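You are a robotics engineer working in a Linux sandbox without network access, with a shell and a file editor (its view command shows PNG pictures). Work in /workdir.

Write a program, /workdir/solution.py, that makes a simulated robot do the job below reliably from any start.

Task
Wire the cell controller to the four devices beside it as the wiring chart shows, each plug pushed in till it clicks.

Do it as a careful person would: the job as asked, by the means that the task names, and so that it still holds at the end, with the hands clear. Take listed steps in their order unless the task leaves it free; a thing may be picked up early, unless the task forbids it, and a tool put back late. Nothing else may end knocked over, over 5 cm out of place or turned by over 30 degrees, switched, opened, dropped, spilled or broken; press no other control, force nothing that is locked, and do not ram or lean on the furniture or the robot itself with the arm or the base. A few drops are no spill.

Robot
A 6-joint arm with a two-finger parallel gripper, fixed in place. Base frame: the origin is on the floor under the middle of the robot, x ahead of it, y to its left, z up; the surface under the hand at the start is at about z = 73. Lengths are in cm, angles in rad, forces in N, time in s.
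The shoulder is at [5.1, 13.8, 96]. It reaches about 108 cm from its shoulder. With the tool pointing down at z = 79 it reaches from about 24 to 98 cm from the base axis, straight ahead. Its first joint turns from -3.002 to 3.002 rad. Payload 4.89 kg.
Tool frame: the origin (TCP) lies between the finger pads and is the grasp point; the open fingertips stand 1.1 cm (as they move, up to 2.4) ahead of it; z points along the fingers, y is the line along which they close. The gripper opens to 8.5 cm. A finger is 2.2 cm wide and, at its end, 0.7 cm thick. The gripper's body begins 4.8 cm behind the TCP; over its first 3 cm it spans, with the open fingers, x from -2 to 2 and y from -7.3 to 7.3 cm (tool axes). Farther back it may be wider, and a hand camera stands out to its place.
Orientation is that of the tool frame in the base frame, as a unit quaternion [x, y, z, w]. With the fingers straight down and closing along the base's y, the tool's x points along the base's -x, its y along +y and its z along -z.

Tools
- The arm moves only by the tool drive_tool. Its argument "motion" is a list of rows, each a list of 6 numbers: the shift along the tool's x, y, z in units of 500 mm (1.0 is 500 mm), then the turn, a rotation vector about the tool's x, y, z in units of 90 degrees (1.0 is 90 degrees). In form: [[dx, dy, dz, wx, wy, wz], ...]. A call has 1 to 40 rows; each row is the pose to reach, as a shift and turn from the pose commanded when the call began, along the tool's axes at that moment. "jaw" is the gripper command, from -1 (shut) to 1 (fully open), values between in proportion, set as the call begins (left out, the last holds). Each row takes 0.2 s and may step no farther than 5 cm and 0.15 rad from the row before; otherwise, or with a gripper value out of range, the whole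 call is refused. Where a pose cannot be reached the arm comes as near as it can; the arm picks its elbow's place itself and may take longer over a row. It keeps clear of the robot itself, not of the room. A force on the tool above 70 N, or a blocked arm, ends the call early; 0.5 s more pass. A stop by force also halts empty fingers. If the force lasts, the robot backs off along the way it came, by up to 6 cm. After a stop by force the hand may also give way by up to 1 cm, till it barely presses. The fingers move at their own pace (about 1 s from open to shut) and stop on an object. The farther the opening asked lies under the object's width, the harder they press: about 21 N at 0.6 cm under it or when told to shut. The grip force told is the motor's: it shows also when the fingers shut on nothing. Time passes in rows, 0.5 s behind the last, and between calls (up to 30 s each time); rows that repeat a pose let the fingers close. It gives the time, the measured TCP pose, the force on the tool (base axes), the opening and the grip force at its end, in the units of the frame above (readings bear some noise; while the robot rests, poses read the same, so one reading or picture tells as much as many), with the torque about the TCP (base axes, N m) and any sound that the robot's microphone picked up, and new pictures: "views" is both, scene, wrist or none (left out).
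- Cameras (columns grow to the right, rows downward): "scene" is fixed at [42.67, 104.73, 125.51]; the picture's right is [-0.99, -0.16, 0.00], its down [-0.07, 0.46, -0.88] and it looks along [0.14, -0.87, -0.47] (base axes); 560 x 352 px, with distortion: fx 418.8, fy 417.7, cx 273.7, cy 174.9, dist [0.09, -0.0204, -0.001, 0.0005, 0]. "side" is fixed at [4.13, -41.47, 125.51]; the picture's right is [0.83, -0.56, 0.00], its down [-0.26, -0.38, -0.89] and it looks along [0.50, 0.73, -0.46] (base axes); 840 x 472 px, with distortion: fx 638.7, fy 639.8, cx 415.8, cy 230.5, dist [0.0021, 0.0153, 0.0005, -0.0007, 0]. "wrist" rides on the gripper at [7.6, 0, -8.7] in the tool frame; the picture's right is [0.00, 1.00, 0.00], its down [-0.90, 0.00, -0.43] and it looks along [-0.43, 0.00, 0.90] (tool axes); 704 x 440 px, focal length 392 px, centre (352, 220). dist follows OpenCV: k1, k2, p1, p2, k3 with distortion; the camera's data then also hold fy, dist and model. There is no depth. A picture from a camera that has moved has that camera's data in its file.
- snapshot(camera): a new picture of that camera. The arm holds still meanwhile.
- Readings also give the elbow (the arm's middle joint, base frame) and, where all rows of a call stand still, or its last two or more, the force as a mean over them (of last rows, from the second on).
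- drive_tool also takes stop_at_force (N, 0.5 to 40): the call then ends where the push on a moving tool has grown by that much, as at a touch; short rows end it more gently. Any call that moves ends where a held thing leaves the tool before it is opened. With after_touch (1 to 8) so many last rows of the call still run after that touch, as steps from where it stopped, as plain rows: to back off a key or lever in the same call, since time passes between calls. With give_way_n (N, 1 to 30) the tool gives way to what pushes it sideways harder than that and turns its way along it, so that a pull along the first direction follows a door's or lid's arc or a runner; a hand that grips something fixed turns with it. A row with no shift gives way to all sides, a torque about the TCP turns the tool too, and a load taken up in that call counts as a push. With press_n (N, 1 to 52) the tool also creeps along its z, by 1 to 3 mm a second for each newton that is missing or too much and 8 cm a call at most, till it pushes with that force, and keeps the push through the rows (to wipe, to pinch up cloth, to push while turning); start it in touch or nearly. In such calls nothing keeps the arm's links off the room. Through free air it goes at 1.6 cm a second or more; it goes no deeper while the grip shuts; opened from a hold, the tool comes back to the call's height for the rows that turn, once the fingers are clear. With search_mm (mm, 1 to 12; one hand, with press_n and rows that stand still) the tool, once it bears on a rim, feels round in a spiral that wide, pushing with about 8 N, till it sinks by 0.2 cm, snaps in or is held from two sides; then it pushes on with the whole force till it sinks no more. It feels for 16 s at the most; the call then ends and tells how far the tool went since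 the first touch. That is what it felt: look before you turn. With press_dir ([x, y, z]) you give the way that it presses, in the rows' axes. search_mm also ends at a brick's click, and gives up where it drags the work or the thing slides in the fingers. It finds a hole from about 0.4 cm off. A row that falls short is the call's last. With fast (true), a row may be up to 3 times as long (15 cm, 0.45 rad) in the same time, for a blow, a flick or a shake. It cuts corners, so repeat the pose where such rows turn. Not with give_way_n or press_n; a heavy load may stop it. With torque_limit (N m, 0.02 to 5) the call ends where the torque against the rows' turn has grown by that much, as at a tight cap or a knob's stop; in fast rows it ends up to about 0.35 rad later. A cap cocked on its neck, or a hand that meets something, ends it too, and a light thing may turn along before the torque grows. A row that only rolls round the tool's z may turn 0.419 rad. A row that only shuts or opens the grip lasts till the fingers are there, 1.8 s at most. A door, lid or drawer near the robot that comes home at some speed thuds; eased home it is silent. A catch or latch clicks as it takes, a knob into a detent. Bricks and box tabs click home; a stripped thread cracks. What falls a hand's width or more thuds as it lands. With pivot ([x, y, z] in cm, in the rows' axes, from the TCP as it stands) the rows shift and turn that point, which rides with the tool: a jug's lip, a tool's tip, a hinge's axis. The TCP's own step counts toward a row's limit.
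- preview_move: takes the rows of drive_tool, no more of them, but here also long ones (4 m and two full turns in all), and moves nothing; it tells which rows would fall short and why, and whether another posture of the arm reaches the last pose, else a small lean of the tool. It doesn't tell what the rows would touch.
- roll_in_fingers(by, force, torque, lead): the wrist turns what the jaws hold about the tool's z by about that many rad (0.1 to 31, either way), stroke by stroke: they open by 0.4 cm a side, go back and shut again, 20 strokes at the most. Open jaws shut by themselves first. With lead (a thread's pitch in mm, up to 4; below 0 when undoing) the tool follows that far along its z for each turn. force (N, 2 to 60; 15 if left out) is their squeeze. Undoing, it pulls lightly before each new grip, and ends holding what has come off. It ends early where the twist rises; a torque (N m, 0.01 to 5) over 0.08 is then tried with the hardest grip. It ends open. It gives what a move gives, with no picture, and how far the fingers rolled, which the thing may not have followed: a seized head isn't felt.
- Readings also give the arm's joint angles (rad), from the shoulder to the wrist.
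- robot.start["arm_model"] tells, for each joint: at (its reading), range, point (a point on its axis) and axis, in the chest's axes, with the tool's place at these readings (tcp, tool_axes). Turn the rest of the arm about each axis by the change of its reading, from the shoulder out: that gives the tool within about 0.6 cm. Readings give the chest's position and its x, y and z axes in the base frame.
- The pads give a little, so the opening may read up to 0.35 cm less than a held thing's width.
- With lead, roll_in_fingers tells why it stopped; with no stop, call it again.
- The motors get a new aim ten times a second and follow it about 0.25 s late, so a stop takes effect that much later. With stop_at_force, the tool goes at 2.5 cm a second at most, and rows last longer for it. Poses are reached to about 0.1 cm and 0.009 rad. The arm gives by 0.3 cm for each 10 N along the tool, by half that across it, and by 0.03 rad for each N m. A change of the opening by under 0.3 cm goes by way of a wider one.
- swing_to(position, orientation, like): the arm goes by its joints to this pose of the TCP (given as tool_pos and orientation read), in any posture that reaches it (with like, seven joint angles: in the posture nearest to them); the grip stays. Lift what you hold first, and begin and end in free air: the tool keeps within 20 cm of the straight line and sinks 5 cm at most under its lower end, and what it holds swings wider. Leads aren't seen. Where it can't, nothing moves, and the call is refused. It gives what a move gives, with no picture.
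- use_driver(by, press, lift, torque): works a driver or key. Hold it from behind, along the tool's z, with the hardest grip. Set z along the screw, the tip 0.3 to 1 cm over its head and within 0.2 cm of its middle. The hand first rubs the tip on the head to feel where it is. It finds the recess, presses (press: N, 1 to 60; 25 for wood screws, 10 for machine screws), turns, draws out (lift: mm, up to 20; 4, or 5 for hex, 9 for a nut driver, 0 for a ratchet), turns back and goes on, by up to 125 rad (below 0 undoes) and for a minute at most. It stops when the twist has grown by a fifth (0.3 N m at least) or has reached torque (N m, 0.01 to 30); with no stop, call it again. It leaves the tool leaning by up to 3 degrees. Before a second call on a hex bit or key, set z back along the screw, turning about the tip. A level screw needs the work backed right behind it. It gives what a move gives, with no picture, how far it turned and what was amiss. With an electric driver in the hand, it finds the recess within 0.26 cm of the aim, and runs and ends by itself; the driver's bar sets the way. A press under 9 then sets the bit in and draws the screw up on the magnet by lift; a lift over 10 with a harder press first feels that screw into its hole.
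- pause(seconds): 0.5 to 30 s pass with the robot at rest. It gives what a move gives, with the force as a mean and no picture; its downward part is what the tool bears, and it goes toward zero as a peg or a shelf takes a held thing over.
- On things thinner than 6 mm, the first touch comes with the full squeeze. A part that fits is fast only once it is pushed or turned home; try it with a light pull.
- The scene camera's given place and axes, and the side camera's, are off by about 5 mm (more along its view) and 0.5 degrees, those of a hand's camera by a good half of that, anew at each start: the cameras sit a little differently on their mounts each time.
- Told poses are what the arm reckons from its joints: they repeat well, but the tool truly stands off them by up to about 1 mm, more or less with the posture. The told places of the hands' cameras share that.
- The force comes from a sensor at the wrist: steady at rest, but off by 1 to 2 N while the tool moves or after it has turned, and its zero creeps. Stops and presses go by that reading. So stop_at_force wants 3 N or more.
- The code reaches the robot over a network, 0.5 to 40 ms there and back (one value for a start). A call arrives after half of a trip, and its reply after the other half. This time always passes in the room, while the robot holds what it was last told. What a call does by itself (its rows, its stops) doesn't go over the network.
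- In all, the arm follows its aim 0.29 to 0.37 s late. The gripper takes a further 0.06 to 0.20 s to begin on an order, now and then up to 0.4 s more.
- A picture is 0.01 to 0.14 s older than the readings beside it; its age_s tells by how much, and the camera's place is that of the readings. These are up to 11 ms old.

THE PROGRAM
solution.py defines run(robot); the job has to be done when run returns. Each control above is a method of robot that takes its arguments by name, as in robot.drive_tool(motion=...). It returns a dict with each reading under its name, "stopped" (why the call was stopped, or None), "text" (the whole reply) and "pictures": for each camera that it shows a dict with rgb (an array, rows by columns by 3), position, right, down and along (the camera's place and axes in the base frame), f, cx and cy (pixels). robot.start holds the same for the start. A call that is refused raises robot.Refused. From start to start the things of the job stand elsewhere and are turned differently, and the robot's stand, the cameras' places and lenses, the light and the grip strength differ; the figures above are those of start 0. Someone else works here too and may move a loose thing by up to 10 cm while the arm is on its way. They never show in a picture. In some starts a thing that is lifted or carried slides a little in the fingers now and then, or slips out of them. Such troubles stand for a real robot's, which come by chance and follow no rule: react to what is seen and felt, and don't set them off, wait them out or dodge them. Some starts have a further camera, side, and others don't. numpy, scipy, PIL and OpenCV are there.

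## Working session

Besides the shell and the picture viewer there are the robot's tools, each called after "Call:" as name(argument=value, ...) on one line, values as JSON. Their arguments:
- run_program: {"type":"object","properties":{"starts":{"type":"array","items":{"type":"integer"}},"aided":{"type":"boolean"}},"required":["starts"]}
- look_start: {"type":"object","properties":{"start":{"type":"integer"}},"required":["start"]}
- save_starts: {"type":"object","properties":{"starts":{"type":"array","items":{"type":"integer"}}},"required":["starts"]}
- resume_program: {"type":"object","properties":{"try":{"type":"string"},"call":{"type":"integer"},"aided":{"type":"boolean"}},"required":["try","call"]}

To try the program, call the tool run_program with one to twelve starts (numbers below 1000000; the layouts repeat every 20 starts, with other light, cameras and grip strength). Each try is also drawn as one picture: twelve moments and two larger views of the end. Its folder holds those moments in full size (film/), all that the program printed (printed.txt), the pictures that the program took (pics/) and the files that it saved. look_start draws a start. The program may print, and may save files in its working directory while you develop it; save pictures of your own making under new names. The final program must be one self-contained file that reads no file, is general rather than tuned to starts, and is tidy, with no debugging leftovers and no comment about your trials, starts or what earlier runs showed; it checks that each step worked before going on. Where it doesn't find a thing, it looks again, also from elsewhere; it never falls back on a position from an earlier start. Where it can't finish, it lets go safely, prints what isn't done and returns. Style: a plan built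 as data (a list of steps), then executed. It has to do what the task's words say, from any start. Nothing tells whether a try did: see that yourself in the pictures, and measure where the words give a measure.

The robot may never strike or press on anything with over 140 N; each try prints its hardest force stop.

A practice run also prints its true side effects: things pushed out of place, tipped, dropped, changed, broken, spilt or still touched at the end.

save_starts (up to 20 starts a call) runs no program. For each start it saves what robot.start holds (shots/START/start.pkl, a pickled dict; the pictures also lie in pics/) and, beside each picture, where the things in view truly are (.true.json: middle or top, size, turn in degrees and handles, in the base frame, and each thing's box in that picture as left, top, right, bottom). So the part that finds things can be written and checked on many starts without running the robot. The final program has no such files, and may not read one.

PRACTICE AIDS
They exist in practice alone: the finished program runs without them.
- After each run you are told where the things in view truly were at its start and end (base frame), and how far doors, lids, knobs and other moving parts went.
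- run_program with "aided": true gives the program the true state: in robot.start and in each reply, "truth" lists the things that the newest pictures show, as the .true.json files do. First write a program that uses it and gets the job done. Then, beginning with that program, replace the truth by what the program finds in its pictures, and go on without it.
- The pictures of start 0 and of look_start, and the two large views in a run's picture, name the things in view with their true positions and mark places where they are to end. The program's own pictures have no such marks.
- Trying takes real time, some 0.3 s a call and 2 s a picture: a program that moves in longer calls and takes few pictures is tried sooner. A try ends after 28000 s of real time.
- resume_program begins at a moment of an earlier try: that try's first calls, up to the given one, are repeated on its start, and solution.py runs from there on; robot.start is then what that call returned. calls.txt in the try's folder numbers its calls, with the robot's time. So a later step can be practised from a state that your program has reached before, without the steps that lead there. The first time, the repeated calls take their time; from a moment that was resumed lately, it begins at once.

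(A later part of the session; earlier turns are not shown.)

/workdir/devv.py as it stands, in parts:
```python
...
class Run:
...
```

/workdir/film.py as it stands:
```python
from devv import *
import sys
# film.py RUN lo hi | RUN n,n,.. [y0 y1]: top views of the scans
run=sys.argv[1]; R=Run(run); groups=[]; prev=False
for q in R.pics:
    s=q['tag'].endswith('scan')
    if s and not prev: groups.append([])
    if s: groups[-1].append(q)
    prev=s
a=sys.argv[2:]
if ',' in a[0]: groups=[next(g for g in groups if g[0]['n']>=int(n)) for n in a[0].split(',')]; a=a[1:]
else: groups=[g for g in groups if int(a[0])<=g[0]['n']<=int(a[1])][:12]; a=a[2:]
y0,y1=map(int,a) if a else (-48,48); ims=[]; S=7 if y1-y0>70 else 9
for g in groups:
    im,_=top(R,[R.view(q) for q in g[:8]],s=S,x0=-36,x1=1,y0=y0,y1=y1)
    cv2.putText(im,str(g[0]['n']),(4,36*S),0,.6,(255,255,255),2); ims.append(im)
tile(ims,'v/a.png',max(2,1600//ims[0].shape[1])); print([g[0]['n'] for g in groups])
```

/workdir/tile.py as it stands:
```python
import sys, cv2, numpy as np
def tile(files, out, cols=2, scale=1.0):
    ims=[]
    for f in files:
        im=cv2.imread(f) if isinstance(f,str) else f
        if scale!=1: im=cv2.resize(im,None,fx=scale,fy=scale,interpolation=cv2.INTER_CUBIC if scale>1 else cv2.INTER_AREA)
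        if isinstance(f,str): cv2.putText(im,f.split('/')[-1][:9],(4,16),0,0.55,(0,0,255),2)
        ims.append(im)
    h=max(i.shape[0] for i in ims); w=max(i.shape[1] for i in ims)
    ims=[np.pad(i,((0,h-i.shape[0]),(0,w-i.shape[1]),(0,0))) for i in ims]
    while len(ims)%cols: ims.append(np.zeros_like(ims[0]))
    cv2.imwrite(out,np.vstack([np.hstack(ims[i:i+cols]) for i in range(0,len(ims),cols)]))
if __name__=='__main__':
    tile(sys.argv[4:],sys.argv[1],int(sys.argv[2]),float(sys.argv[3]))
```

```bash
cd /workdir; cat > wid.py <<'E'
from devv import *
import sys
for run in sys.argv[1:]:
  for d in sorted(glob.glob(f'runs/{run}*')):
    R=Run(d[5:]); o=[]; w=None; feel=0
    for r in R.recs:
        if 'grip_width' in r: w=r['grip_width']
        n=r.get('note',{})
        if 'held' in n: o.append(f"{n['held']['lead'][:3]}{'' if w>1.53 and w<1.65 else f'({w})'}")
        if 'lift' in n: o.append('F')
        if 'trouble' in n: o.append('!')
        if 'search_mm' in r.get('kw',{}): o.append('s')
    print(d[5:],' '.join(o))
E
python wid.py 014; sed -n 1,40p runs/014_start94/steps.txt | tail -22;  python film.py 014_start94 0,25,50,70,95,120,140,160,185,205,230,250,275,300,330,350,375,400,425 -42 12 >/dev/null
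```

```text
014_start80 blu blu gre gre yel yel bla bla red red F ora ora F pur pur
014_start81 blu blu F gre gre ora ora F red s ! red yel yel F bla bla F pur pur
014_start82 pur pur bla bla red red gre gre F blu blu F ! ! ora(1.68) ! F ! ora ! ! ! ! F ! ! yel yel ora(1.68) F ! ora s ! ! ! ora(1.68) F ! ora ! F !
014_start84 blu blu F red red F gre gre ora ora F bla ! bla pur pur F yel yel
014_start88 blu blu F red red F gre gre ! gre ! gre ! gre ! F gre gre ! gre ! gre ! ora ora F ! bla ! bla ! F ! bla ! bla bla ! bla ! bla(1.41) ! bla(1.41) ! F ! pur pur F ! yel yel gre ! F gre gre F ! ! ! F ! ! ! F ! ! ! F bla bla
014_start91 red red gre gre F ! blu(1.4) s ! blu blu(1.4) s ! blu(1.4) s ! F blu ! ! ! ora ora F bla bla pur pur F yel yel ! F blu(1.4) s ! blu(1.4) s ! F blu blu(1.4) s ! blu(1.4) s ! blu(1.4) s ! blu(1.4) s !
014_start94 red red gre gre F blu blu ora ora F bla bla bla bla bla(1.65) F bla bla(1.65) pur pur F yel yel
014_start95 yel s yel bla bla red red gre gre F ! blu(1.43) ! F ! blu(1.4) ! F ! blu(1.4) blu(1.43) F ! F ora ora F ! pur s ! pur(1.4) pur(1.4) F ! blu(1.4) s ! blu blu blu blu
143 blue DATA -12.3,31.6,0.7 53 m0.99 wire t14 L[0. 0. 0.] c0.0 
165 orange 4 -6.4,-8.3,0.7 -28 m0.99 wire t14 L[0. 0. 0.] c0.0 pinned
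188 orange POWER -8.5,-12.3,0.7 -24 m0.99 wire t14 L[0. 0. 0.] c0.0 
207 free black
   at [-14.6 -11.2   0.4] yaw 73 c6.3 L[0. 0. 0.] -> [-32.   3.] from [-11. -14.  30.]
228 black VENT -16.6,-10.7,0.7 -59 m0.98 wire t14 L[0. 0. 0.] c3.3 pinned
252 black 5 -29.0,-16.2,0.7 -159 m0.91 shift t6 L[0. 0. 0.] c7.0 pinned
269 black 5 -19.5,-13.2,0.7 -151 m0.98 shift t6 L[0. 0. 0.] c9.7 pinned
286 black 5 -16.7,-11.1,0.7 -145 m0.92 shift t6 L[0. 0. 0.] c8.6 
303 black 5 -16.9,-10.3,0.7 -149 m0.92 shift t6 L[-1.4  0.   0. ] c8.8 
319 unplug black
332 free black
   at [ -2.2 -10.    0.6] yaw -27 c5.0 L[0. 0. 0.] -> [-32.   2.] from [-11. -15.  30.]
353 black VENT -17.0,-16.9,0.7 -28 m0.98 wire t14 L[-2.8 -0.   0. ] c3.7 pinned
378 black 5 -24.8,-12.9,0.7 -39 m0.99 wire t14 L[0. 0. 0.] c0.5 
399 purple 6 -15.4,-26.8,0.7 -4 m0.99 wire t14 L[0. 0. 0.] c0.0 
421 purple CLAMP -15.1,-30.4,0.7 -72 m0.99 wire t14 L[0. 0. 0.] c0.0 
440 free yellow
   at [-27.1 -16.1   0. ] yaw 65 c1.7 L[0. 0. 0.] -> [-32. -32.] from [-10. -28.  25.]
460 yellow 7 -16.1,-22.0,0.7 14 m0.99 wire t14 L[0. 0. 0.] c0.0 
482 yellow SIGNAL -10.9,-29.7,0.7 -38 m0.99 wire t14 L[0. 0. 0.] c0.0 
497 check None
```

```bash
cd /workdir && cat build.sh && wc -l src/*.py && cat src/00_head.py src/10_view.py src/15_arm.py
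```

```text
#!/bin/bash
# build.sh [extra files]: concatenates src into main.py, and main.py + extras into solution.py
cd /workdir; cat src/*.py > main.py; cat main.py "$@" > solution.py
   90 src/00_head.py
   72 src/10_view.py
  103 src/15_arm.py
   30 src/20_coarse.py
  181 src/25_row.py
  126 src/30_sight.py
  186 src/35_plugs.py
  123 src/40_clutter.py
  211 src/45_grips.py
  133 src/48_plan.py
  505 src/50_job.py
   11 src/90_run.py
 1771 total
"""Wire the cell controller to the four devices beside it, as the wiring chart shows.

Lengths are in cm, angles in rad, forces in N. The row frame has its origin on the table under the
middle of the controller's face, x into the faces, y to the left and z up. A plug's frame has its
origin in the middle of the body and x toward the tip.
"""
import copy
import functools
import itertools
from collections import Counter
from dataclasses import dataclass, field, replace

import cv2
import numpy as np
from scipy.ndimage import distance_transform_edt, map_coordinates, maximum_filter
from scipy.optimize import least_squares
from scipy.spatial.transform import Rotation

# The wiring chart: lead, controller port, device, socket of that device.
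CHART = [
    ("blue", "1", "code reader", "DATA"),
    ("green", "2", "shaker driver", "DATA"),
    ("red", "3", "shaker driver", "POWER"),
    ("orange", "4", "valve block", "POWER"),
    ("black", "5", "valve block", "VENT"),
    ("purple", "6", "valve block", "CLAMP"),
    ("yellow", "7", "door monitor", "SIGNAL"),
]

# The housings from left to right: width, depth, height, socket pitch, sockets from left to right.
HOUSINGS = {
    "code reader": (6.8, 7.0, 7.0, 0.0, {"DATA": "data"}),
    "shaker driver": (10.8, 7.0, 6.5, 4.4, {"POWER": "power", "DATA": "data"}),
    "controller": (25.6, 7.0, 8.0, 3.4, {"1": "data", "2": "data", "3": "power", "4": "power",
                                         "5": "signal", "6": "signal", "7": "signal"}),
    "valve block": (12.8, 7.0, 6.5, 3.8, {"POWER": "power", "CLAMP": "signal", "VENT": "signal"}),
    "door monitor": (6.8, 7.0, 7.0, 0.0, {"SIGNAL": "signal"}),
}
TABLE_Z = 73.0          # first guess; the sockets give the real height
SOCKET_HEIGHT = 2.8
BEZEL_RADIUS = 0.9
HOLE = {"data": (0.63, 0.43), "power": (0.31, 0.31), "signal": (0.21, 0.21)}   # half sizes

BODY = np.array([1.4, 0.8, 0.7])        # half sizes of a plug's body
RELIEF = 0.9                            # length of the strain relief behind it
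LEAD_LENGTH = 42.5                      # between the middles of a lead's plugs
TIP = {"data": 1.3, "power": 0.9, "signal": 1.4}
KIND = {lead: HOUSINGS["controller"][4][port] for lead, port, _, _ in CHART}
LEADS = [lead for lead, *_ in CHART]
ENDS = {lead: (("controller", port), (device, name)) for lead, port, device, name in CHART}
LEAD_OF = {socket: lead for lead in LEADS for socket in ENDS[lead]}
OTHER_END = {a: b for pair in ENDS.values() for a, b in (pair, pair[::-1])}

UP = np.array([0.0, 0.0, 1.0])
deg = np.radians


class Trouble(Exception):
    """A step did not work."""


def turn(axis, angle):
    return Rotation.from_euler(axis, angle).as_matrix()


def rotation(vector):
    return Rotation.from_rotvec(vector).as_matrix()


def rotvec(matrix):
    return Rotation.from_matrix(matrix).as_rotvec()


def unit(v):
    return v / (np.linalg.norm(v, axis=-1, keepdims=True) + 1e-12)


def wrap(angle):
    return (angle + np.pi) % (2 * np.pi) - np.pi


def heading(yaw):
    return np.array([np.cos(yaw), np.sin(yaw), 0.0])


def hand(yaw, tilt):
    """Tool axes with the fingers down and leaning toward the heading yaw; the camera trails."""
    return turn("z", yaw) @ turn("y", -tilt) @ np.diag([-1.0, 1.0, -1.0])


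# ---------------------------------------------------------------- pictures

TABLE_RGB = np.array([105.0, 140.0, 138.0])
HUES = {"red": (-22, 14), "orange": (14, 42), "yellow": (42, 75), "green": (105, 155),
        "blue": (205, 245), "purple": (252, 300)}


class View:
    """One picture with its camera. `mount` corrects a told camera pose by a shift and a turn;
    `tool` is the position, axes and opening of the hand that carries the camera."""

    def __init__(self, picture, mount=None, tool=None):
        self.rgb = np.asarray(picture["rgb"])
        self.told_position = np.array(picture["position"], float)
        self.told_axes = Rotation.from_matrix(
            np.stack([picture[k] for k in ("right", "down", "along")], 1)).as_matrix()
        self.focal = np.array([picture["f"], picture.get("fy", picture["f"])], float)
        self.centre = np.array([picture["cx"], picture["cy"]], float)
        self.dist = np.array(picture["dist"], float) if "dist" in picture else None
        self.tool = tool
        self.set_mount(np.zeros(6) if mount is None else mount)
        self._colours = None

    def set_mount(self, mount):
        self.position = self.told_position + self.told_axes @ mount[:3]
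        self.axes = self.told_axes @ rotation(mount[3:])

    def depth(self, points):
        return (points - self.position) @ self.axes[:, 2]

    def project(self, points):
        """Pixels of points; the lens distortion of the fixed cameras is left out."""
        q = (np.asarray(points) - self.position) @ self.axes
        return q[..., :2] / np.maximum(q[..., 2:], 1e-3) * self.focal + self.centre

    def ray(self, pixel):
        xy = (np.asarray(pixel, float) - self.centre) / self.focal
        if self.dist is not None:
            xy = cv2.undistortPoints(xy.reshape(-1, 1, 2), np.eye(3), self.dist).reshape(xy.shape)
        return np.concatenate([xy, np.ones_like(xy[..., :1])], -1) @ self.axes.T

    def hit(self, pixel, point, normal=UP):
        """Where the rays through pixels meet a plane."""
        ray = self.ray(pixel)
        return self.position + ray * (((point - self.position) @ normal) / (ray @ normal))[..., None]

    def sample(self, image, points, outside=0, method=cv2.INTER_LINEAR):
        uv = self.project(points).astype(np.float32)
        return cv2.remap(image, uv[..., 0], uv[..., 1], method, borderMode=cv2.BORDER_CONSTANT, borderValue=outside)

    def inside(self, points, margin=0):
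        uv = self.project(points)
        size = np.array(self.rgb.shape[1::-1])
        return np.all((uv >= margin) & (uv <= size - 1 - margin), -1)

    def colours(self):
        """Masks of the table and of the leads' colours, with the table as the white balance."""
        if self._colours is None:
            rgb = cv2.GaussianBlur(self.rgb.astype(np.float32), (0, 0), 0.7)
            hue, sat, val = cv2.split(cv2.cvtColor(rgb, cv2.COLOR_RGB2HSV))
            teal = (hue > 145) & (hue < 203) & (sat > 0.12) & (sat < 0.5) & (val > 40)
            if teal.sum() > 500:
                gain = TABLE_RGB / np.median(rgb[teal], 0)
                rgb = rgb * (gain / gain.mean()).astype(np.float32) ** 0.7
                hue, sat, val = cv2.split(cv2.cvtColor(rgb, cv2.COLOR_RGB2HSV))
            vivid = (sat > 0.3) & (sat * val > 25)
            masks = {name: vivid & ((hue - low) % 360 < high - low) for name, (low, high) in HUES.items()}
            masks["table"] = (hue > 155) & (hue < 203) & (sat > 0.12) & (sat < 0.55)
            self._colours = masks
        return self._colours


# ---------------------------------------------------------------- arm

CAMERA_IN_TOOL = np.array([7.6, 0.0, -8.7])
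CAMERA_LEAN = np.arctan2(0.431, 0.902)
WIDE_OPEN = 8.5


class Arm:
    """Absolute moves on top of drive_tool, whose rows count from the commanded pose."""

    def __init__(self, robot):
        self.robot = robot
        self.reply = robot.start
        self.mount = np.zeros(6)
        self.heard = ""
        self.asked = WIDE_OPEN      # the opening that the fingers were last told
        self.aim, self.aim_axes = self.position, self.axes
        model = robot.start["arm_model"]
        point, axis = np.array(model["point"]), np.array(model["axis"])
        tcp, along = np.array(model["tcp"]), np.array(model["tool_axes"])[2]
        wrist = point[6] + along * ((point[5] - point[6]) @ along)
        self.shoulder = np.array(robot.start["chest position"]) + point[0]
        self.hand_length = np.linalg.norm(tcp - wrist)
        self.wrist_length = np.linalg.norm(wrist - point[5])
        self.side_step = (point[5] - point[0]) @ axis[1]
        self.arm_length = sum(np.linalg.norm(np.cross(point[b] - point[a], axis[1])) for a, b in ((1, 3), (3, 4)))

    @property
    def position(self):
        return np.array(self.reply["tool_pos"], float)

    @property
    def axes(self):
        return Rotation.from_quat(self.reply["orientation"]).as_matrix()

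    @property
    def force(self):
        return np.array(self.reply.get("mean force", self.reply["contact_force"]), float)

    @property
    def opening(self):
        return self.reply["grip_width"]

    def reaches(self, position, axes):
        """Whether the pose leaves the elbow bent, the wrist clear of the robot's foot and the hand free to roll."""
        wrist = position - self.hand_length * axes[:, 2] - self.shoulder
        out = np.hypot(*wrist[:2])
        if out < self.side_step + 8:
            return False
        across = heading(np.arctan2(wrist[1], wrist[0]) - np.arcsin(self.side_step / out) + np.pi / 2)
        forearm_end = wrist - self.side_step * across - self.wrist_length * unit(np.cross(axes[:, 2], across))
        return np.linalg.norm(forearm_end) < self.arm_length - 1.3 and axes[:, 1] @ across > np.cos(deg(160))

    def move(self, *poses, step=4.0, rest=0, opening=None, **options):
        """Straight lines through poses (position, axes), `rest` rows of standing still at the end."""
        path, (p0, r0) = [], (self.aim, self.aim_axes)
        for p1, r1 in poses:
            swing = rotvec(r0.T @ r1)
            count = int(max(np.linalg.norm(p1 - p0) / step, np.linalg.norm(swing) / min(0.13, 0.06 * step))) + 1
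            path += [(p0 + (p1 - p0) * k / count, r0 @ rotation(swing * k / count)) for k in range(1, count + 1)]
            p0, r0 = p1, r1
        path += [(p0, r0)] * (rest if path else max(rest, 1))
        if opening is not None:
            self.asked = opening
            options["jaw"] = float(np.clip(2 * opening / WIDE_OPEN - 1, -1, 1))
        views = options.pop("views", "none")
        while path:
            part, path = path[:40], path[40:]
            rows = [[*(self.aim_axes.T @ (p - self.aim) / 50), *(rotvec(self.aim_axes.T @ r) / (np.pi / 2))]
                    for p, r in part]
            self.reply = self.robot.drive_tool(motion=[[float(v) for v in row] for row in rows],
                                               views="none" if path else views, **options)
            self.aim, self.aim_axes = part[-1]
            self.heard += f" {self.reply.get('heard') or ''}"
            if self.reply["stopped"]:
                self.aim, self.aim_axes = self.position, self.axes
                return False
        if rest >= 2 and np.linalg.norm(self.force) < 3.5:
            self.aim, self.aim_axes = self.position, self.axes
        return True

    def shift(self, by, **options):
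        return self.move((self.aim + by, self.aim_axes), **options)

    def look(self, *poses, **options):
        """Goes through the poses, comes to rest and gives the wrist camera's view."""
        self.move(*poses, rest=2, views="wrist", **options)
        if "wrist" not in self.reply.get("pictures", {}):
            self.reply = {**self.reply, "pictures": self.robot.snapshot(camera="wrist")["pictures"]}
        return View(self.reply["pictures"]["wrist"], self.mount, (self.position, self.axes, self.opening))

    def viewpoint(self, target, yaw, tilt, distance, lean=0.0):
        """The pose whose camera sees the target from that distance, `lean` above the picture's middle.
        The hand is tilted more or less where the arm would not reach."""
        def pose(tilt):
            axes, angle = hand(yaw, tilt), tilt + CAMERA_LEAN - lean
            sight = np.sin(angle) * heading(yaw) - np.cos(angle) * UP
            return target - distance * sight - axes @ CAMERA_IN_TOOL, axes

        poses = (pose(other) for other in sorted(deg(np.arange(-20, 43, 2)), key=lambda other: abs(other - tilt)))
        return next((p for p in itertools.chain([pose(tilt)], poses) if self.reaches(*p)), pose(tilt))
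```

```bash
cd /workdir && cat src/40_clutter.py src/45_grips.py
```

```text
# ---------------------------------------------------------------- cables

CABLE_STEP = 0.5


def trace_cable(plug, views, row, steps=30):
    """Points along the cable behind a plug, as far as it can be followed, and how clearly each shows."""
    own = LEADS.index(plug.lead)
    maps = [cv2.GaussianBlur(np.float32(v.labels == own) - np.float32(v.labels == TABLE), (0, 0), 1.5) for v in views]
    bends = np.array(list(itertools.product(deg([-21, -14, -7, 0, 7, 14, 21]), deg([-12, -5, 0, 5, 12]))))
    paths = plug.world([[[-BODY[0] - RELIEF, 0, 0]]])
    angles, gains = np.array([[plug.yaw + np.pi, -plug.axes[2, 0]]]), np.ones((1, 1))
    scores = np.zeros(1)
    for _ in range(steps):
        yaw, pitch = np.moveaxis(angles[:, None] + bends, -1, 0)
        ends = paths[:, None, -1] + CABLE_STEP * np.stack(
            [np.cos(yaw) * np.cos(pitch), np.sin(yaw) * np.cos(pitch), np.sin(pitch)], -1)
        ends[..., 2] = np.maximum(ends[..., 2], row.origin[2] + 0.15)
        shown = np.array([view.sample(image, ends) for view, image in zip(views, maps)])
        gain = 0.7 * shown.mean(0) + 0.3 * np.minimum(shown.min(0), 0.5) / 0.5
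        total = scores[:, None] + gain - 1.5 * np.sum(bends ** 2, 1) - 0.2 * pitch ** 2
        order = np.argsort(-total.ravel())
        firsts = np.unique(np.round(ends.reshape(-1, 3)[order] / 0.1), axis=0, return_index=True)[1]
        path, bend = np.unravel_index(order[np.sort(firsts)[:80]], total.shape)
        paths = np.concatenate([paths[path], ends[path, bend][:, None]], 1)
        gains = np.c_[gains[path], gain[path, bend]]
        angles, scores = np.c_[yaw[path, bend], pitch[path, bend]], total[path, bend]
    end = np.argmax(np.cumsum(gains[0] - 0.1)) + 1
    return paths[0, :end], gains[0, :end]


def find_cables(views, row, place, plugs):
    """For each lead, points along the middle of its cable near a place: where no view shows the table,
    and the views agree on the lead better than they do just above, below and beside."""
    told = [view.labels for view in views]
    for plug in plugs:
        views = without(without(views, plug.lead, solids_of([plug])), "black", solids_of([plug])[2:])
    tables = [np.uint8(~grow(view.labels != TABLE, 1)) for view in views]
    x, y, _ = row.local(place)
    grid = np.stack(np.meshgrid(np.arange(0.2, 5.5, 0.2), np.arange(x - 13, min(x + 9, 0), 0.15),
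                                np.arange(y - 10, y + 10, 0.15), indexing="ij"), -1)[..., [1, 2, 0]]
    points = row.world(grid.reshape(-1, *grid.shape[2:]))
    labels = np.array([view.sample(t, points, UNKNOWN, cv2.INTER_NEAREST) for view, t in zip(views, told)])
    empty = np.any([view.sample(t, points, 0, cv2.INTER_NEAREST) for view, t in zip(views, tables)], 0)
    found = {}
    for k, lead in enumerate(LEADS):
        maybe = (np.sum(labels == k, 0) >= 2) & ~empty
        if maybe.any():
            score = np.zeros(maybe.shape, np.float32)
            for view in views:
                soft = cv2.GaussianBlur(np.float32(view.labels == k), (0, 0), 2)
                score[maybe] += map_coordinates(soft, view.project(points[maybe]).T[::-1], order=1)
            best = maximum_filter(score.reshape(grid.shape[:3]), (13, 5, 5)).reshape(score.shape)
            against = np.sum((labels < UNKNOWN) & (labels != k), 0) * (points[..., 2] > row.origin[2] + 1.5)
            maybe &= (score > 0.93 * best) & (score > 1.2 + 0.6 * against)
        found[lead] = np.concatenate([points[maybe]] + [lying_across(views, plug, k) for plug in plugs if plug.lead != lead])
    return found


def lying_across(views, plug, label):
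    """Points of a cable that lies on top of a plug."""
    points = plug.world(fill((-1.3, -0.7, BODY[2] + 0.2), (1.1, 0.7, BODY[2] + 0.2), 0.15))
    shown = [view.sample(view.labels, points[None], UNKNOWN, cv2.INTER_NEAREST)[0] for view in views]
    points = points[(np.sum(np.equal(shown, label), 0) >= 2) & ~np.any(np.equal(shown, TABLE), 0)]
    return points if len(points) > 8 else points[:0]


def cores(view):
    """The view's labels without the dim rims of the coloured leads, which would hide a black cable across them."""
    colourful = np.ptp(cv2.GaussianBlur(view.rgb.astype(np.float32), (0, 0), 0.6), axis=-1)
    labels = view.labels.copy()
    for k, lead in enumerate(LEADS):
        if lead != "black":
            own = view.labels == k
            labels[own & (colourful < 0.55 * cv2.dilate(colourful * own, np.ones((9, 9), np.uint8)))] = UNKNOWN
    return labels


def line(angle, cells):
    """A kernel in the shape of a line."""
    kernel = np.zeros((cells, cells), np.uint8)
    end = np.round(cells // 2 * heading(angle)[:2]).astype(int)
    return cv2.line(kernel, (cells // 2 - end).tolist(), (cells // 2 + end).tolist(), 1)


class TableMap:
    """Which lead shows where on the table, in the row frame, each place from the nearest view."""
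    CELL = 0.1

    def __init__(self, views, row):
        x, y = np.meshgrid(*[np.arange(low, high, self.CELL) for low, high in zip(*AREA)], indexing="ij")
        self.places = np.stack([x, y], -1)
        points = row.world(np.stack([x, y, np.full_like(x, 0.3)], -1))
        labels, nearest = np.full(x.shape, UNKNOWN), np.full(x.shape, np.inf)
        for view in views:
            distance = np.linalg.norm(points - view.position, axis=-1)
            better = (view.sample(np.uint8(~gripper_outline(view, 5)), points) > 0) & (distance < nearest)
            labels[better] = view.sample(cores(view), points, UNKNOWN, cv2.INTER_NEAREST)[better]
            nearest[better] = distance[better]
        self.table = labels == TABLE
        self.masks = {}
        for k, lead in enumerate(LEADS):
            _, parts = cv2.connectedComponents(np.uint8(grow(labels == k, 5)))
            self.masks[lead] = (labels == k) & (np.bincount(parts[labels == k], minlength=parts.max() + 1) > 130)[parts]

    def cells(self, lead):
        return self.places[self.masks[lead]]

    def clearance(self, leads):
        """A function that gives the distance of places from those leads."""
        taken = np.any([np.zeros_like(self.table)] + [self.masks[lead] for lead in leads], 0)
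        distance = distance_transform_edt(~taken, self.CELL) if taken.any() else np.full(taken.shape, 99.0)
        return lambda places: map_coordinates(distance, np.moveaxis((places - AREA[0]) / self.CELL, -1, 0),
                                              order=0, mode="nearest")

    def lying_on(self, lead):
        """For each other lead, how surely it lies on this one, up to 1: it shows in the gaps of this one."""
        own = np.uint8(self.masks[lead])
        gaps = np.any([cv2.morphologyEx(cv2.morphologyEx(own, cv2.MORPH_OPEN, line(angle, 9)), cv2.MORPH_CLOSE, line(angle, 37))
                       for angle in np.arange(0, np.pi, deg(11.25))], 0) & ~grow(own, 1) & ~self.table
        return {other: np.clip(np.sum(gaps & grow(self.masks[other], 3)) / 8 - 0.25, 0, 1) for other in LEADS}


# ---------------------------------------------------------------- grips

FINGER_HALF_WIDTH = 1.1
TILT = deg(14)      # lets the knuckles pass the housings when a plug is pushed home


@dataclass
class Grip:
    """The fingers come down at `landing`, counted from the tip, and push cables aside on their way from there.
    If the landing is raised they come down shut and spread over the plug."""
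    use: str            # "wire" the plug, "shift" it to a better place, "pull" it out by its cable, "lift" the lead
    tip: np.ndarray     # between the fingertips
    yaw: float
    tilt: float
    opening: float
    cost: float = 0.0
    landing: np.ndarray = field(default_factory=lambda: np.zeros(3))
    draw: np.ndarray = field(default_factory=lambda: np.zeros(3))   # the level move that frees the held plug

    def axes(self):
        return hand(self.yaw, self.tilt)

    @property
    def first_opening(self):
        return 0.0 if self.landing[2] > 0 else self.opening

    def pose(self, offset=0.0, back=0.0):
        return self.tip + offset - (fingertip(0) + back) * self.axes[:, 2], self.axes


def cable_is_there(lead, grip, view):
    across = grip.tip + 0.2 * UP + np.linspace(-0.8, 0.8, 17)[:, None] * grip.axes[:, 1]
    return np.any(view.sample(view.labels, across[None], UNKNOWN, cv2.INTER_NEAREST) == LEADS.index(lead))


@functools.cache
def hand_points(opening):
    fingers = np.concatenate([fill(*b) for b in finger_boxes(opening)])
    return np.concatenate([fingers, fingers * [1, -1, 1], fill((-4, -4, -25), (4, 4, -6.6), 2),
                           fill((4, -4.5, -12), (10, 4.5, -7), 2)])


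def hand_fits(row, seated, position, axes, opening):
    """Whether the hand stays clear of the housings, the chart behind them and the seated plugs."""
    points = row.local(hand_points(opening) @ axes.T + position)
    boxes = [housing_box(row, housing) for housing in HOUSINGS] + [((6, -99, 0), (99, 99, 99))]
    boxes += [(row.local(plug.centre) - BODY - [0.7, 0, 0], row.local(plug.centre) + BODY) for plug in seated]
    return not any(np.all((points > np.subtract(low, 0.2)) & (points < np.add(high, 0.2)), 1).any()
                   for low, high in boxes)


def crowding(points, tip, axes, opening, firmness=0.7):
    """The cost of how deep things, each 0.2 cm round a point, reach into the way of fingers that come down:
    3 for a graze, 40 for a pinch. Firmness weighs what stands higher than the fingertips."""
    x, y, z = ((points - tip) @ axes).T
    depth = np.minimum(np.minimum(FINGER_HALF_WIDTH - np.abs(x), opening / 2 + 0.75 - np.abs(y)) + 0.2,
                       firmness * (0.2 - z))
    deepest = np.partition(np.r_[depth, [-9] * 3], -3)[-3]
    return np.interp(deepest, [-0.3, 0.05, 0.3, 0.55, 1.0], [0, 0.6, 3, 14, 40])


class Clutter:
    """The cables and plugs around something that is to be taken, and the ways for the fingers through them."""

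    def __init__(self, row, cables, plugs, fits):
        self.row, self.cables, self.fits = row, cables, fits
        parts = np.r_[fill(0.1 - BODY, BODY - 0.1, 0.3), fill((-2.2, -0.15, 0), (2.5, 0.15, 0.15), 0.3)]
        self.solids = np.concatenate([np.zeros((0, 3))] + [plug.world(parts) for plug in plugs])

    def crowding(self, tip, axes, opening):
        return crowding(self.cables, tip, axes, opening) + self.blocking(tip, axes, opening)

    def blocking(self, tip, axes, opening):
        return crowding(self.solids, tip, axes, opening, 3)

    def headings(self, yaw):
        return [y for y in (yaw, yaw + np.pi) if abs(wrap(y - self.row.yaw)) < deg(105)]

    def at(self, use, point, yaw, tilt, opening, floor, cost):
        """The grip with the least tilt that fits, as a list of one or none."""
        for tilt in np.arange(tilt, deg(43), deg(4)):
            grip = Grip(use, np.r_[point[:2], floor + FINGER_HALF_WIDTH * np.sin(tilt)], yaw, tilt, opening, cost)
            if self.fits(grip):
                return [grip]
        return []

    def approaches(self, grip, top):
        """The grip taken straight down, by sliding along the plug, and by spreading over its top."""
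        tip, axes, opening = grip.tip, grip.axes, grip.opening
        ahead, aside = heading(grip.yaw), heading(grip.yaw + np.pi / 2)
        cost = grip.cost + self.blocking(tip, axes, opening)
        yield replace(grip, cost=cost + crowding(self.cables, tip, axes, opening))
        for slide in (-2.8, -2.1, -1.4, -0.7, 0.7, 1.4, 2.1, 2.8, 3.5, 4.2):
            extra = self.crowding(tip + slide * ahead, axes, opening) + self.blocking(tip + slide / 2 * ahead, axes, opening)
            yield replace(grip, landing=slide * ahead, cost=cost + extra + 1 + 0.6 * abs(slide))
        rise = (top + 0.1 + FINGER_HALF_WIDTH * np.sin(grip.tilt) - tip[2]) * UP
        missed = self.cables[(self.cables - tip - rise) @ axes[:, 2] > 0.1]
        cost += 2 + 0.5 * crowding(missed, tip, axes, opening)
        for u, v in itertools.product((-1.2, 0, 1.2), np.arange(-2.8, 2.9, 0.4)):
            landing = u * ahead + v * aside + rise
            yield replace(grip, landing=landing, cost=cost + self.crowding(tip + landing, axes, 0) + 0.6 * np.hypot(u, v))

    def cheapest(self, grips, failed):
        """The cheapest grip that the hand can take, as a list of one or none. It keeps away from failed ones."""
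        grips = [replace(grip, cost=grip.cost + 5 * sum(np.linalg.norm(grip.tip - other.tip) < 0.9
                                                        and np.linalg.norm(grip.landing - other.landing) < 0.9
                                                        for other in failed)) for grip in grips]
        fitting = (grip for grip in sorted(grips, key=lambda grip: grip.cost)
                   if self.fits(replace(grip, tip=grip.tip + grip.landing, opening=grip.first_opening)))
        return list(itertools.islice(fitting, 1))

    def on_lead(self, points, costs):
        """Grips to lift a lead by. The points lie along its cable, each with a cost of its own."""
        others = self.cables
        for k in np.unique(np.round(points[:, :2] / 0.6), axis=0, return_index=True)[1]:
            distance = np.linalg.norm(points - points[k], axis=1)
            near = points[distance < 1.1]
            middle = points[distance < 0.5].mean(0)
            _, spread, directions = np.linalg.svd((near - near.mean(0))[:, :2], full_matrices=False)
            if len(near) < 8 or spread[0] < 2.2 * spread[1] or costs[k] > costs.min() + 8:
                continue
            self.cables = np.r_[others, points[distance > 2.4]]
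            floor = max(middle[2] - 0.8, self.row.origin[2] + 0.05)
            for yaw in self.headings(np.arctan2(*directions[0, ::-1])):
                twist = abs(wrap(yaw - np.arctan2(middle[1], middle[0])))
                cost = costs[k] + 0.3 * twist + 2 * (floor - self.row.origin[2])
                for grip in self.at("lift", middle, yaw, 0.0, 1.4, floor, cost):
                    yield from list(self.approaches(grip, middle[2] + 0.5))
        self.cables = others


class GripFinder(Clutter):
    """Ways to take a plug that lies among cables and other plugs."""

    def __init__(self, row, plug, cables, neighbours, fits):
        super().__init__(row, cables, neighbours, fits)
        self.plug = plug

    def crowding_at(self, centre, yaw):
        """The crowding that the plug would have there, around its body and its tip."""
        axes, tip = hand(yaw, TILT), centre - 0.3 * UP
        return self.crowding(tip - 0.3 * heading(yaw), axes, 3) + 0.2 * self.crowding(tip + 1.8 * heading(yaw), axes, 0)

    def on_body(self, use, alongs, least_tilt):
        """Grips along the plug. Skewed fingers turn the plug as they shut, and pass the housings better."""
        plug, table = self.plug, self.row.origin[2]
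        top = plug.world(CORNERS * BODY)[:, 2].max()
        spans = ((2.7, 0), (2.2, 0), (2.8, deg(12)), (3.2, deg(22)))
        for along, (opening, skew), lean, lift, yaw in itertools.product(alongs, spans, (0, deg(12)), (0, 0.25),
                                                                         self.headings(plug.yaw)):
            if use == "wire" and yaw != plug.yaw:
                continue
            point = plug.world([along, 0, 0])
            cost = abs(along + 0.3) + abs(2.7 - opening) + 2 * lean + 2 * lift + 8 * skew + (0 if use == "wire" else 7)
            yaw -= skew * np.sign(wrap(yaw - self.row.yaw))
            for grip in self.at(use, point, yaw, least_tilt + lean, opening, max(point[2] - 0.5, table + 0.2) + lift, cost):
                for option in self.approaches(grip, top):
                    yield self.with_draw(option, along)

    def with_draw(self, grip, along):
        """The held plug goes to where the fingers came down, and back from there till its tip is uncovered."""
        plug, front = self.plug, BODY[0] + TIP[KIND[self.plug.lead]]
        grip.draw = grip.landing * [1, 1, 0]
        u, v, height = plug.local(self.cables - grip.draw).T
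        above = np.sort(u[(u > along) & (u < front + 0.3) & (np.abs(v) < 1.0) & (height > 0.2)])
        if len(above) > 2:
            grip.draw = grip.draw - (front + 0.6 - above[1]) * heading(plug.yaw)
            grip.cost += 0.3 * (front + 0.6 - above[1])
        if self.row.local(plug.world([front, 0, 0]) + grip.draw)[0] > -0.3 and grip.draw @ heading(self.row.yaw) > 0:
            grip.cost += 50
        return grip

    def on_cable(self, cable, clear):
        """Grips close behind the plug, to draw it a little way back or aside."""
        for k in range(2, min(len(cable) - 2, 12)):
            if clear[k - 1:k + 2].min() < 0.5:
                continue
            toward = unit((cable[k - 2] - cable[k + 2]) * [1, 1, 0])
            floor = max(cable[k, 2] - 0.8, self.row.origin[2] + 0.05)
            for yaw in self.headings(np.arctan2(toward[1], toward[0])):
                for grip in self.at("pull", cable[k], yaw, deg(4), 1.4, floor, 10 + 0.2 * k):
                    extra, grip.draw = min(self.draws(grip, toward), key=lambda pair: pair[0])
                    grip.cost += extra
                    yield from self.approaches(grip, cable[k, 2] + 0.5)

    def draws(self, grip, toward):
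        """Level moves of a held cable, with their costs."""
        for back, aside in itertools.product((2.5, 4, 6), (0, -2.5, 2.5)):
            draw = aside * np.cross(UP, toward) - back * toward
            lands = self.plug.centre + 0.85 * draw
            x = self.row.local(lands)[0]
            cost = 0.15 * np.linalg.norm(draw) + max(x + 6.5, 0, -20 - x) + 0.1 * self.crowding_at(lands, self.plug.yaw)
            cost += 0.15 * max(self.crowding(grip.tip + share * draw, grip.axes, 0.5) for share in (0.5, 1))
            yield cost + (0 if self.fits(replace(grip, tip=grip.tip + draw)) else 99), draw

    def best(self, least_tilt, cable, clear, failed):
        found = []
        for least_cost, grips in ((0, self.on_body("wire", (-0.3, 0.0, -0.7, -1.1), least_tilt)),
                                  (7, self.on_body("shift", (-1.9, -0.3, 0.7, 1.3, 1.9), deg(6))),
                                  (10, self.on_cable(cable, clear))):
            if all(grip.cost > least_cost for grip in found):
                found += self.cheapest(grips, failed)
        return min(found, key=lambda grip: grip.cost, default=None)

    def pinned(self):
        """Whether a cable lies across the plug's own, close behind it."""
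        u, v, height = self.plug.local(self.cables).T
        return np.sum((u < 0) & (u > -9) & (np.abs(v) < 1 - 0.2 * u) & (height > -0.2)) > 5
```

```bash
cd /workdir && cat src/48_plan.py src/90_run.py
```

```text
# ---------------------------------------------------------------- the order of work

TABLE_EDGE = -31.5      # the table's near edge in the row frame


@dataclass
class Step:
    action: str             # a method of Job
    lead: str = None
    socket: tuple = None


def arch(row, lead):
    """Where a lead will run once it is wired, in the row frame: straight out of its sockets, then together."""
    a, b = (row.local(row.socket(*socket))[1] for socket in ENDS[lead])
    depth = np.sqrt(15.2 ** 2 - ((b - a) / 2) ** 2)
    half = [(0, 0), (-6, 0), (-6 - 0.55 * depth, 0.2), (-6 - depth, 0.42)]
    corners = half + [(x, 1 - s) for x, s in half[::-1]]
    return np.concatenate([np.linspace(p, q, 16) for p, q in itertools.pairwise(corners)]) * [1, b - a] + [0, a]


def stub(row, socket):
    """Where a cable leaves a socket, in the row frame."""
    return np.c_[np.linspace(0, -9.5, 20), np.full(20, row.local(row.socket(*socket))[1])]


def harm(path, places):
    """The cost of a cable on that path to loose plugs at those places in the row frame: up to 1 where the fingers
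    can push it aside, up to 3 where the seated plug is in their way."""
    distance = np.linalg.norm(places[..., None, :2] - path, axis=-1).min(-1)
    spread, reach, weight = (np.interp(-places[..., 0], [4.5, 7, 15], values)
                             for values in ([0.3, 0.4, 0.9], [2.7, 2.2, 2.2], [3, 1, 1]))
    return weight * (0.5 - 0.5 * np.tanh((distance - reach) / (2 * spread)))


def burdens(table, row, loose):
    """For each lead, how surely each other one is in its way, up to 1: on top of it or against one of its plugs."""
    costs = {lead: table.lying_on(lead) for lead in LEADS}
    for plug, other in itertools.product(loose.values(), LEADS):
        u, v, _ = plug.local(row.world(np.insert(table.cells(other), 2, 0.3, 1))).T
        beside = np.sum((u > -1.5) & (u < 0.9) & (np.abs(v) < 1.8))
        costs[plug.lead][other] = max(costs[plug.lead][other], 0.6 * np.clip(beside / 40 - 0.2, 0, 1))
    for lead in LEADS:
        costs[lead][lead] = 0
    return costs


def order_leads(table, row, leads, burden):
    """The order that takes the top leads first and leaves the fewest under wired ones, least of all
    while they bear a loose one."""
    wired = [lead for lead in LEADS if lead not in leads]
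    buried = {lead: max([0] + [burden[lead][other] for other in wired]) for lead in leads}
    distances = {lead: table.clearance([lead]) for lead in leads}
    covers = {(a, b): np.interp(distances[b](arch(row, a)).min(), [0.5, 3], [1, 0])
              for a, b in itertools.permutations(leads, 2)}

    def cost(order):
        total = 0
        for k, lead in enumerate(order):
            under = max([buried[lead]] + [covers[earlier, lead] for earlier in order[:k]])
            total += under + (2 + 3 * under) * sum(burden[lead][later] for later in order[k + 1:])
        return total

    return min(itertools.permutations(leads), key=cost)


def order_ends(row, loose, lead):
    """The lead's empty sockets; first that whose plug leaves the other one free and where it is."""
    def cost(socket):
        plug, twin = row.local([loose[socket].centre, loose[OTHER_END[socket]].centre])
        forward, left, _ = row.local(row.socket(*socket)) - plug
        away = left * np.sign(plug[1] - twin[1])
        return 2 * harm(stub(row, socket), twin) + 0.1 * max(forward - away, 0) + 0.02 * abs(away - 12)

    ends = [socket for socket in ENDS[lead] if socket in loose]
    return sorted(ends, key=cost) if len(ends) > 1 else ends


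def free_spot(finder, near, path):
    """Where to lay the plug down: near a place, clear now and of a cable to come. The stiff cable
    lets it stay better back or forth than aside."""
    row = finder.row
    x, y = row.local(near)[:2]
    spots = row.world([[np.clip(x + dx, -18, -4.5), min(y + dy, 38), BODY[2]]
                       for dx in np.arange(-6, 6.1) for dy in np.arange(-6, 6.1, 0.5)])

    def cost(spot):
        along, aside, _ = np.abs((spot - near) @ finder.plug.axes)
        return 0.3 * finder.crowding_at(spot, finder.plug.yaw) + 0.08 * along + 0.2 * aside + harm(path, row.local(spot))

    return min(spots, key=cost)


# ---------------------------------------------------------------- laying a lead down anew

def off_middle(places, plugs):
    """How far places on a lead lie from its middle, going by those of its plugs that were found."""
    distances = np.linalg.norm(places - plugs[:, None], axis=-1)
    if len(plugs) == 2:
        return np.maximum(LEAD_LENGTH / 2 - distances.min(0), 0)
    return 0.5 * (places[:, 0] - TABLE_EDGE) + np.abs(LEAD_LENGTH / 2 - distances).sum(0)


def legs_of(place, inward, plugs):
    """The lengths of the left and the right leg of a lead that is held at a place and bends toward `inward`."""
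    if len(plugs) == 0:
        return np.full(2, LEAD_LENGTH / 2)
    nearest = min(plugs - place, key=np.linalg.norm)
    short = min(np.linalg.norm(nearest) + 1.3, LEAD_LENGTH / 2)
    legs = np.array([short, LEAD_LENGTH - short])
    return legs if nearest @ heading(inward + np.pi / 2)[:2] > 0 else legs[::-1]


def beds(table, row, lead, legs, seated):
    """Places for a lead's bend and headings for its legs in the row frame, best first: near the lead's sockets,
    with its plugs clear of everything and its legs clear of the loose leads."""
    x, y, angle = (a.ravel() for a in np.meshgrid(np.arange(TABLE_EDGE, -19, 1.0), np.arange(-48, 42, 1.0),
                                                  deg(np.arange(-40, 41, 10))))
    bend, ahead, left = np.c_[x, y], np.c_[np.cos(angle), np.sin(angle)], np.c_[-np.sin(angle), np.cos(angle)]
    others = [other for other in LEADS if other != lead]
    to_any = table.clearance(others)
    to_loose = table.clearance([other for other in others if not seated.issuperset(ENDS[other])])
    stubs = np.concatenate([stub(row, socket) for socket in seated] + [np.full((1, 2), 99)])
    cost = 0.8 * np.abs(angle)
    sockets = sorted((row.local(row.socket(*socket))[1] for socket in ENDS[lead]), reverse=True)
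    for side, length, socket in zip((1, -1), legs, sockets):
        plug = bend + (length - 1.5) * ahead + 3.7 * side * left
        around = np.array([plug + u * ahead + v * left for u in (-1.5, 0, 1.5) for v in (-1, 0, 1)])
        cost += np.interp(to_any(around), [0.8, 2.2, 3.2], [3, 0.7, 0]).mean(0) + 1.5 * harm(stubs, plug)
        cost += 3 * np.maximum(plug[:, 0] + 6.5, 0) + np.maximum(plug[:, 1] - 42, 0) + 0.004 * (plug[:, 1] - socket) ** 2
        leg = np.linspace(bend + 2.5 * side * left, plug, 30)
        cost += np.interp(to_loose(leg).min(0), [0.5, 2], [1, 0])
    return [(bend[k], angle[k]) for k in np.argsort(cost)]
def run(robot):
    job = Job(robot)
    try:
        job.survey()
        job.scan()
        while plan := job.make_plan():
            job.execute(plan[0])
    except Trouble as trouble:
        print(trouble)
    for socket in sorted(set(LEAD_OF) - job.seated):
        print(f"not done: the {LEAD_OF[socket]} lead in {' '.join(socket)}")
```

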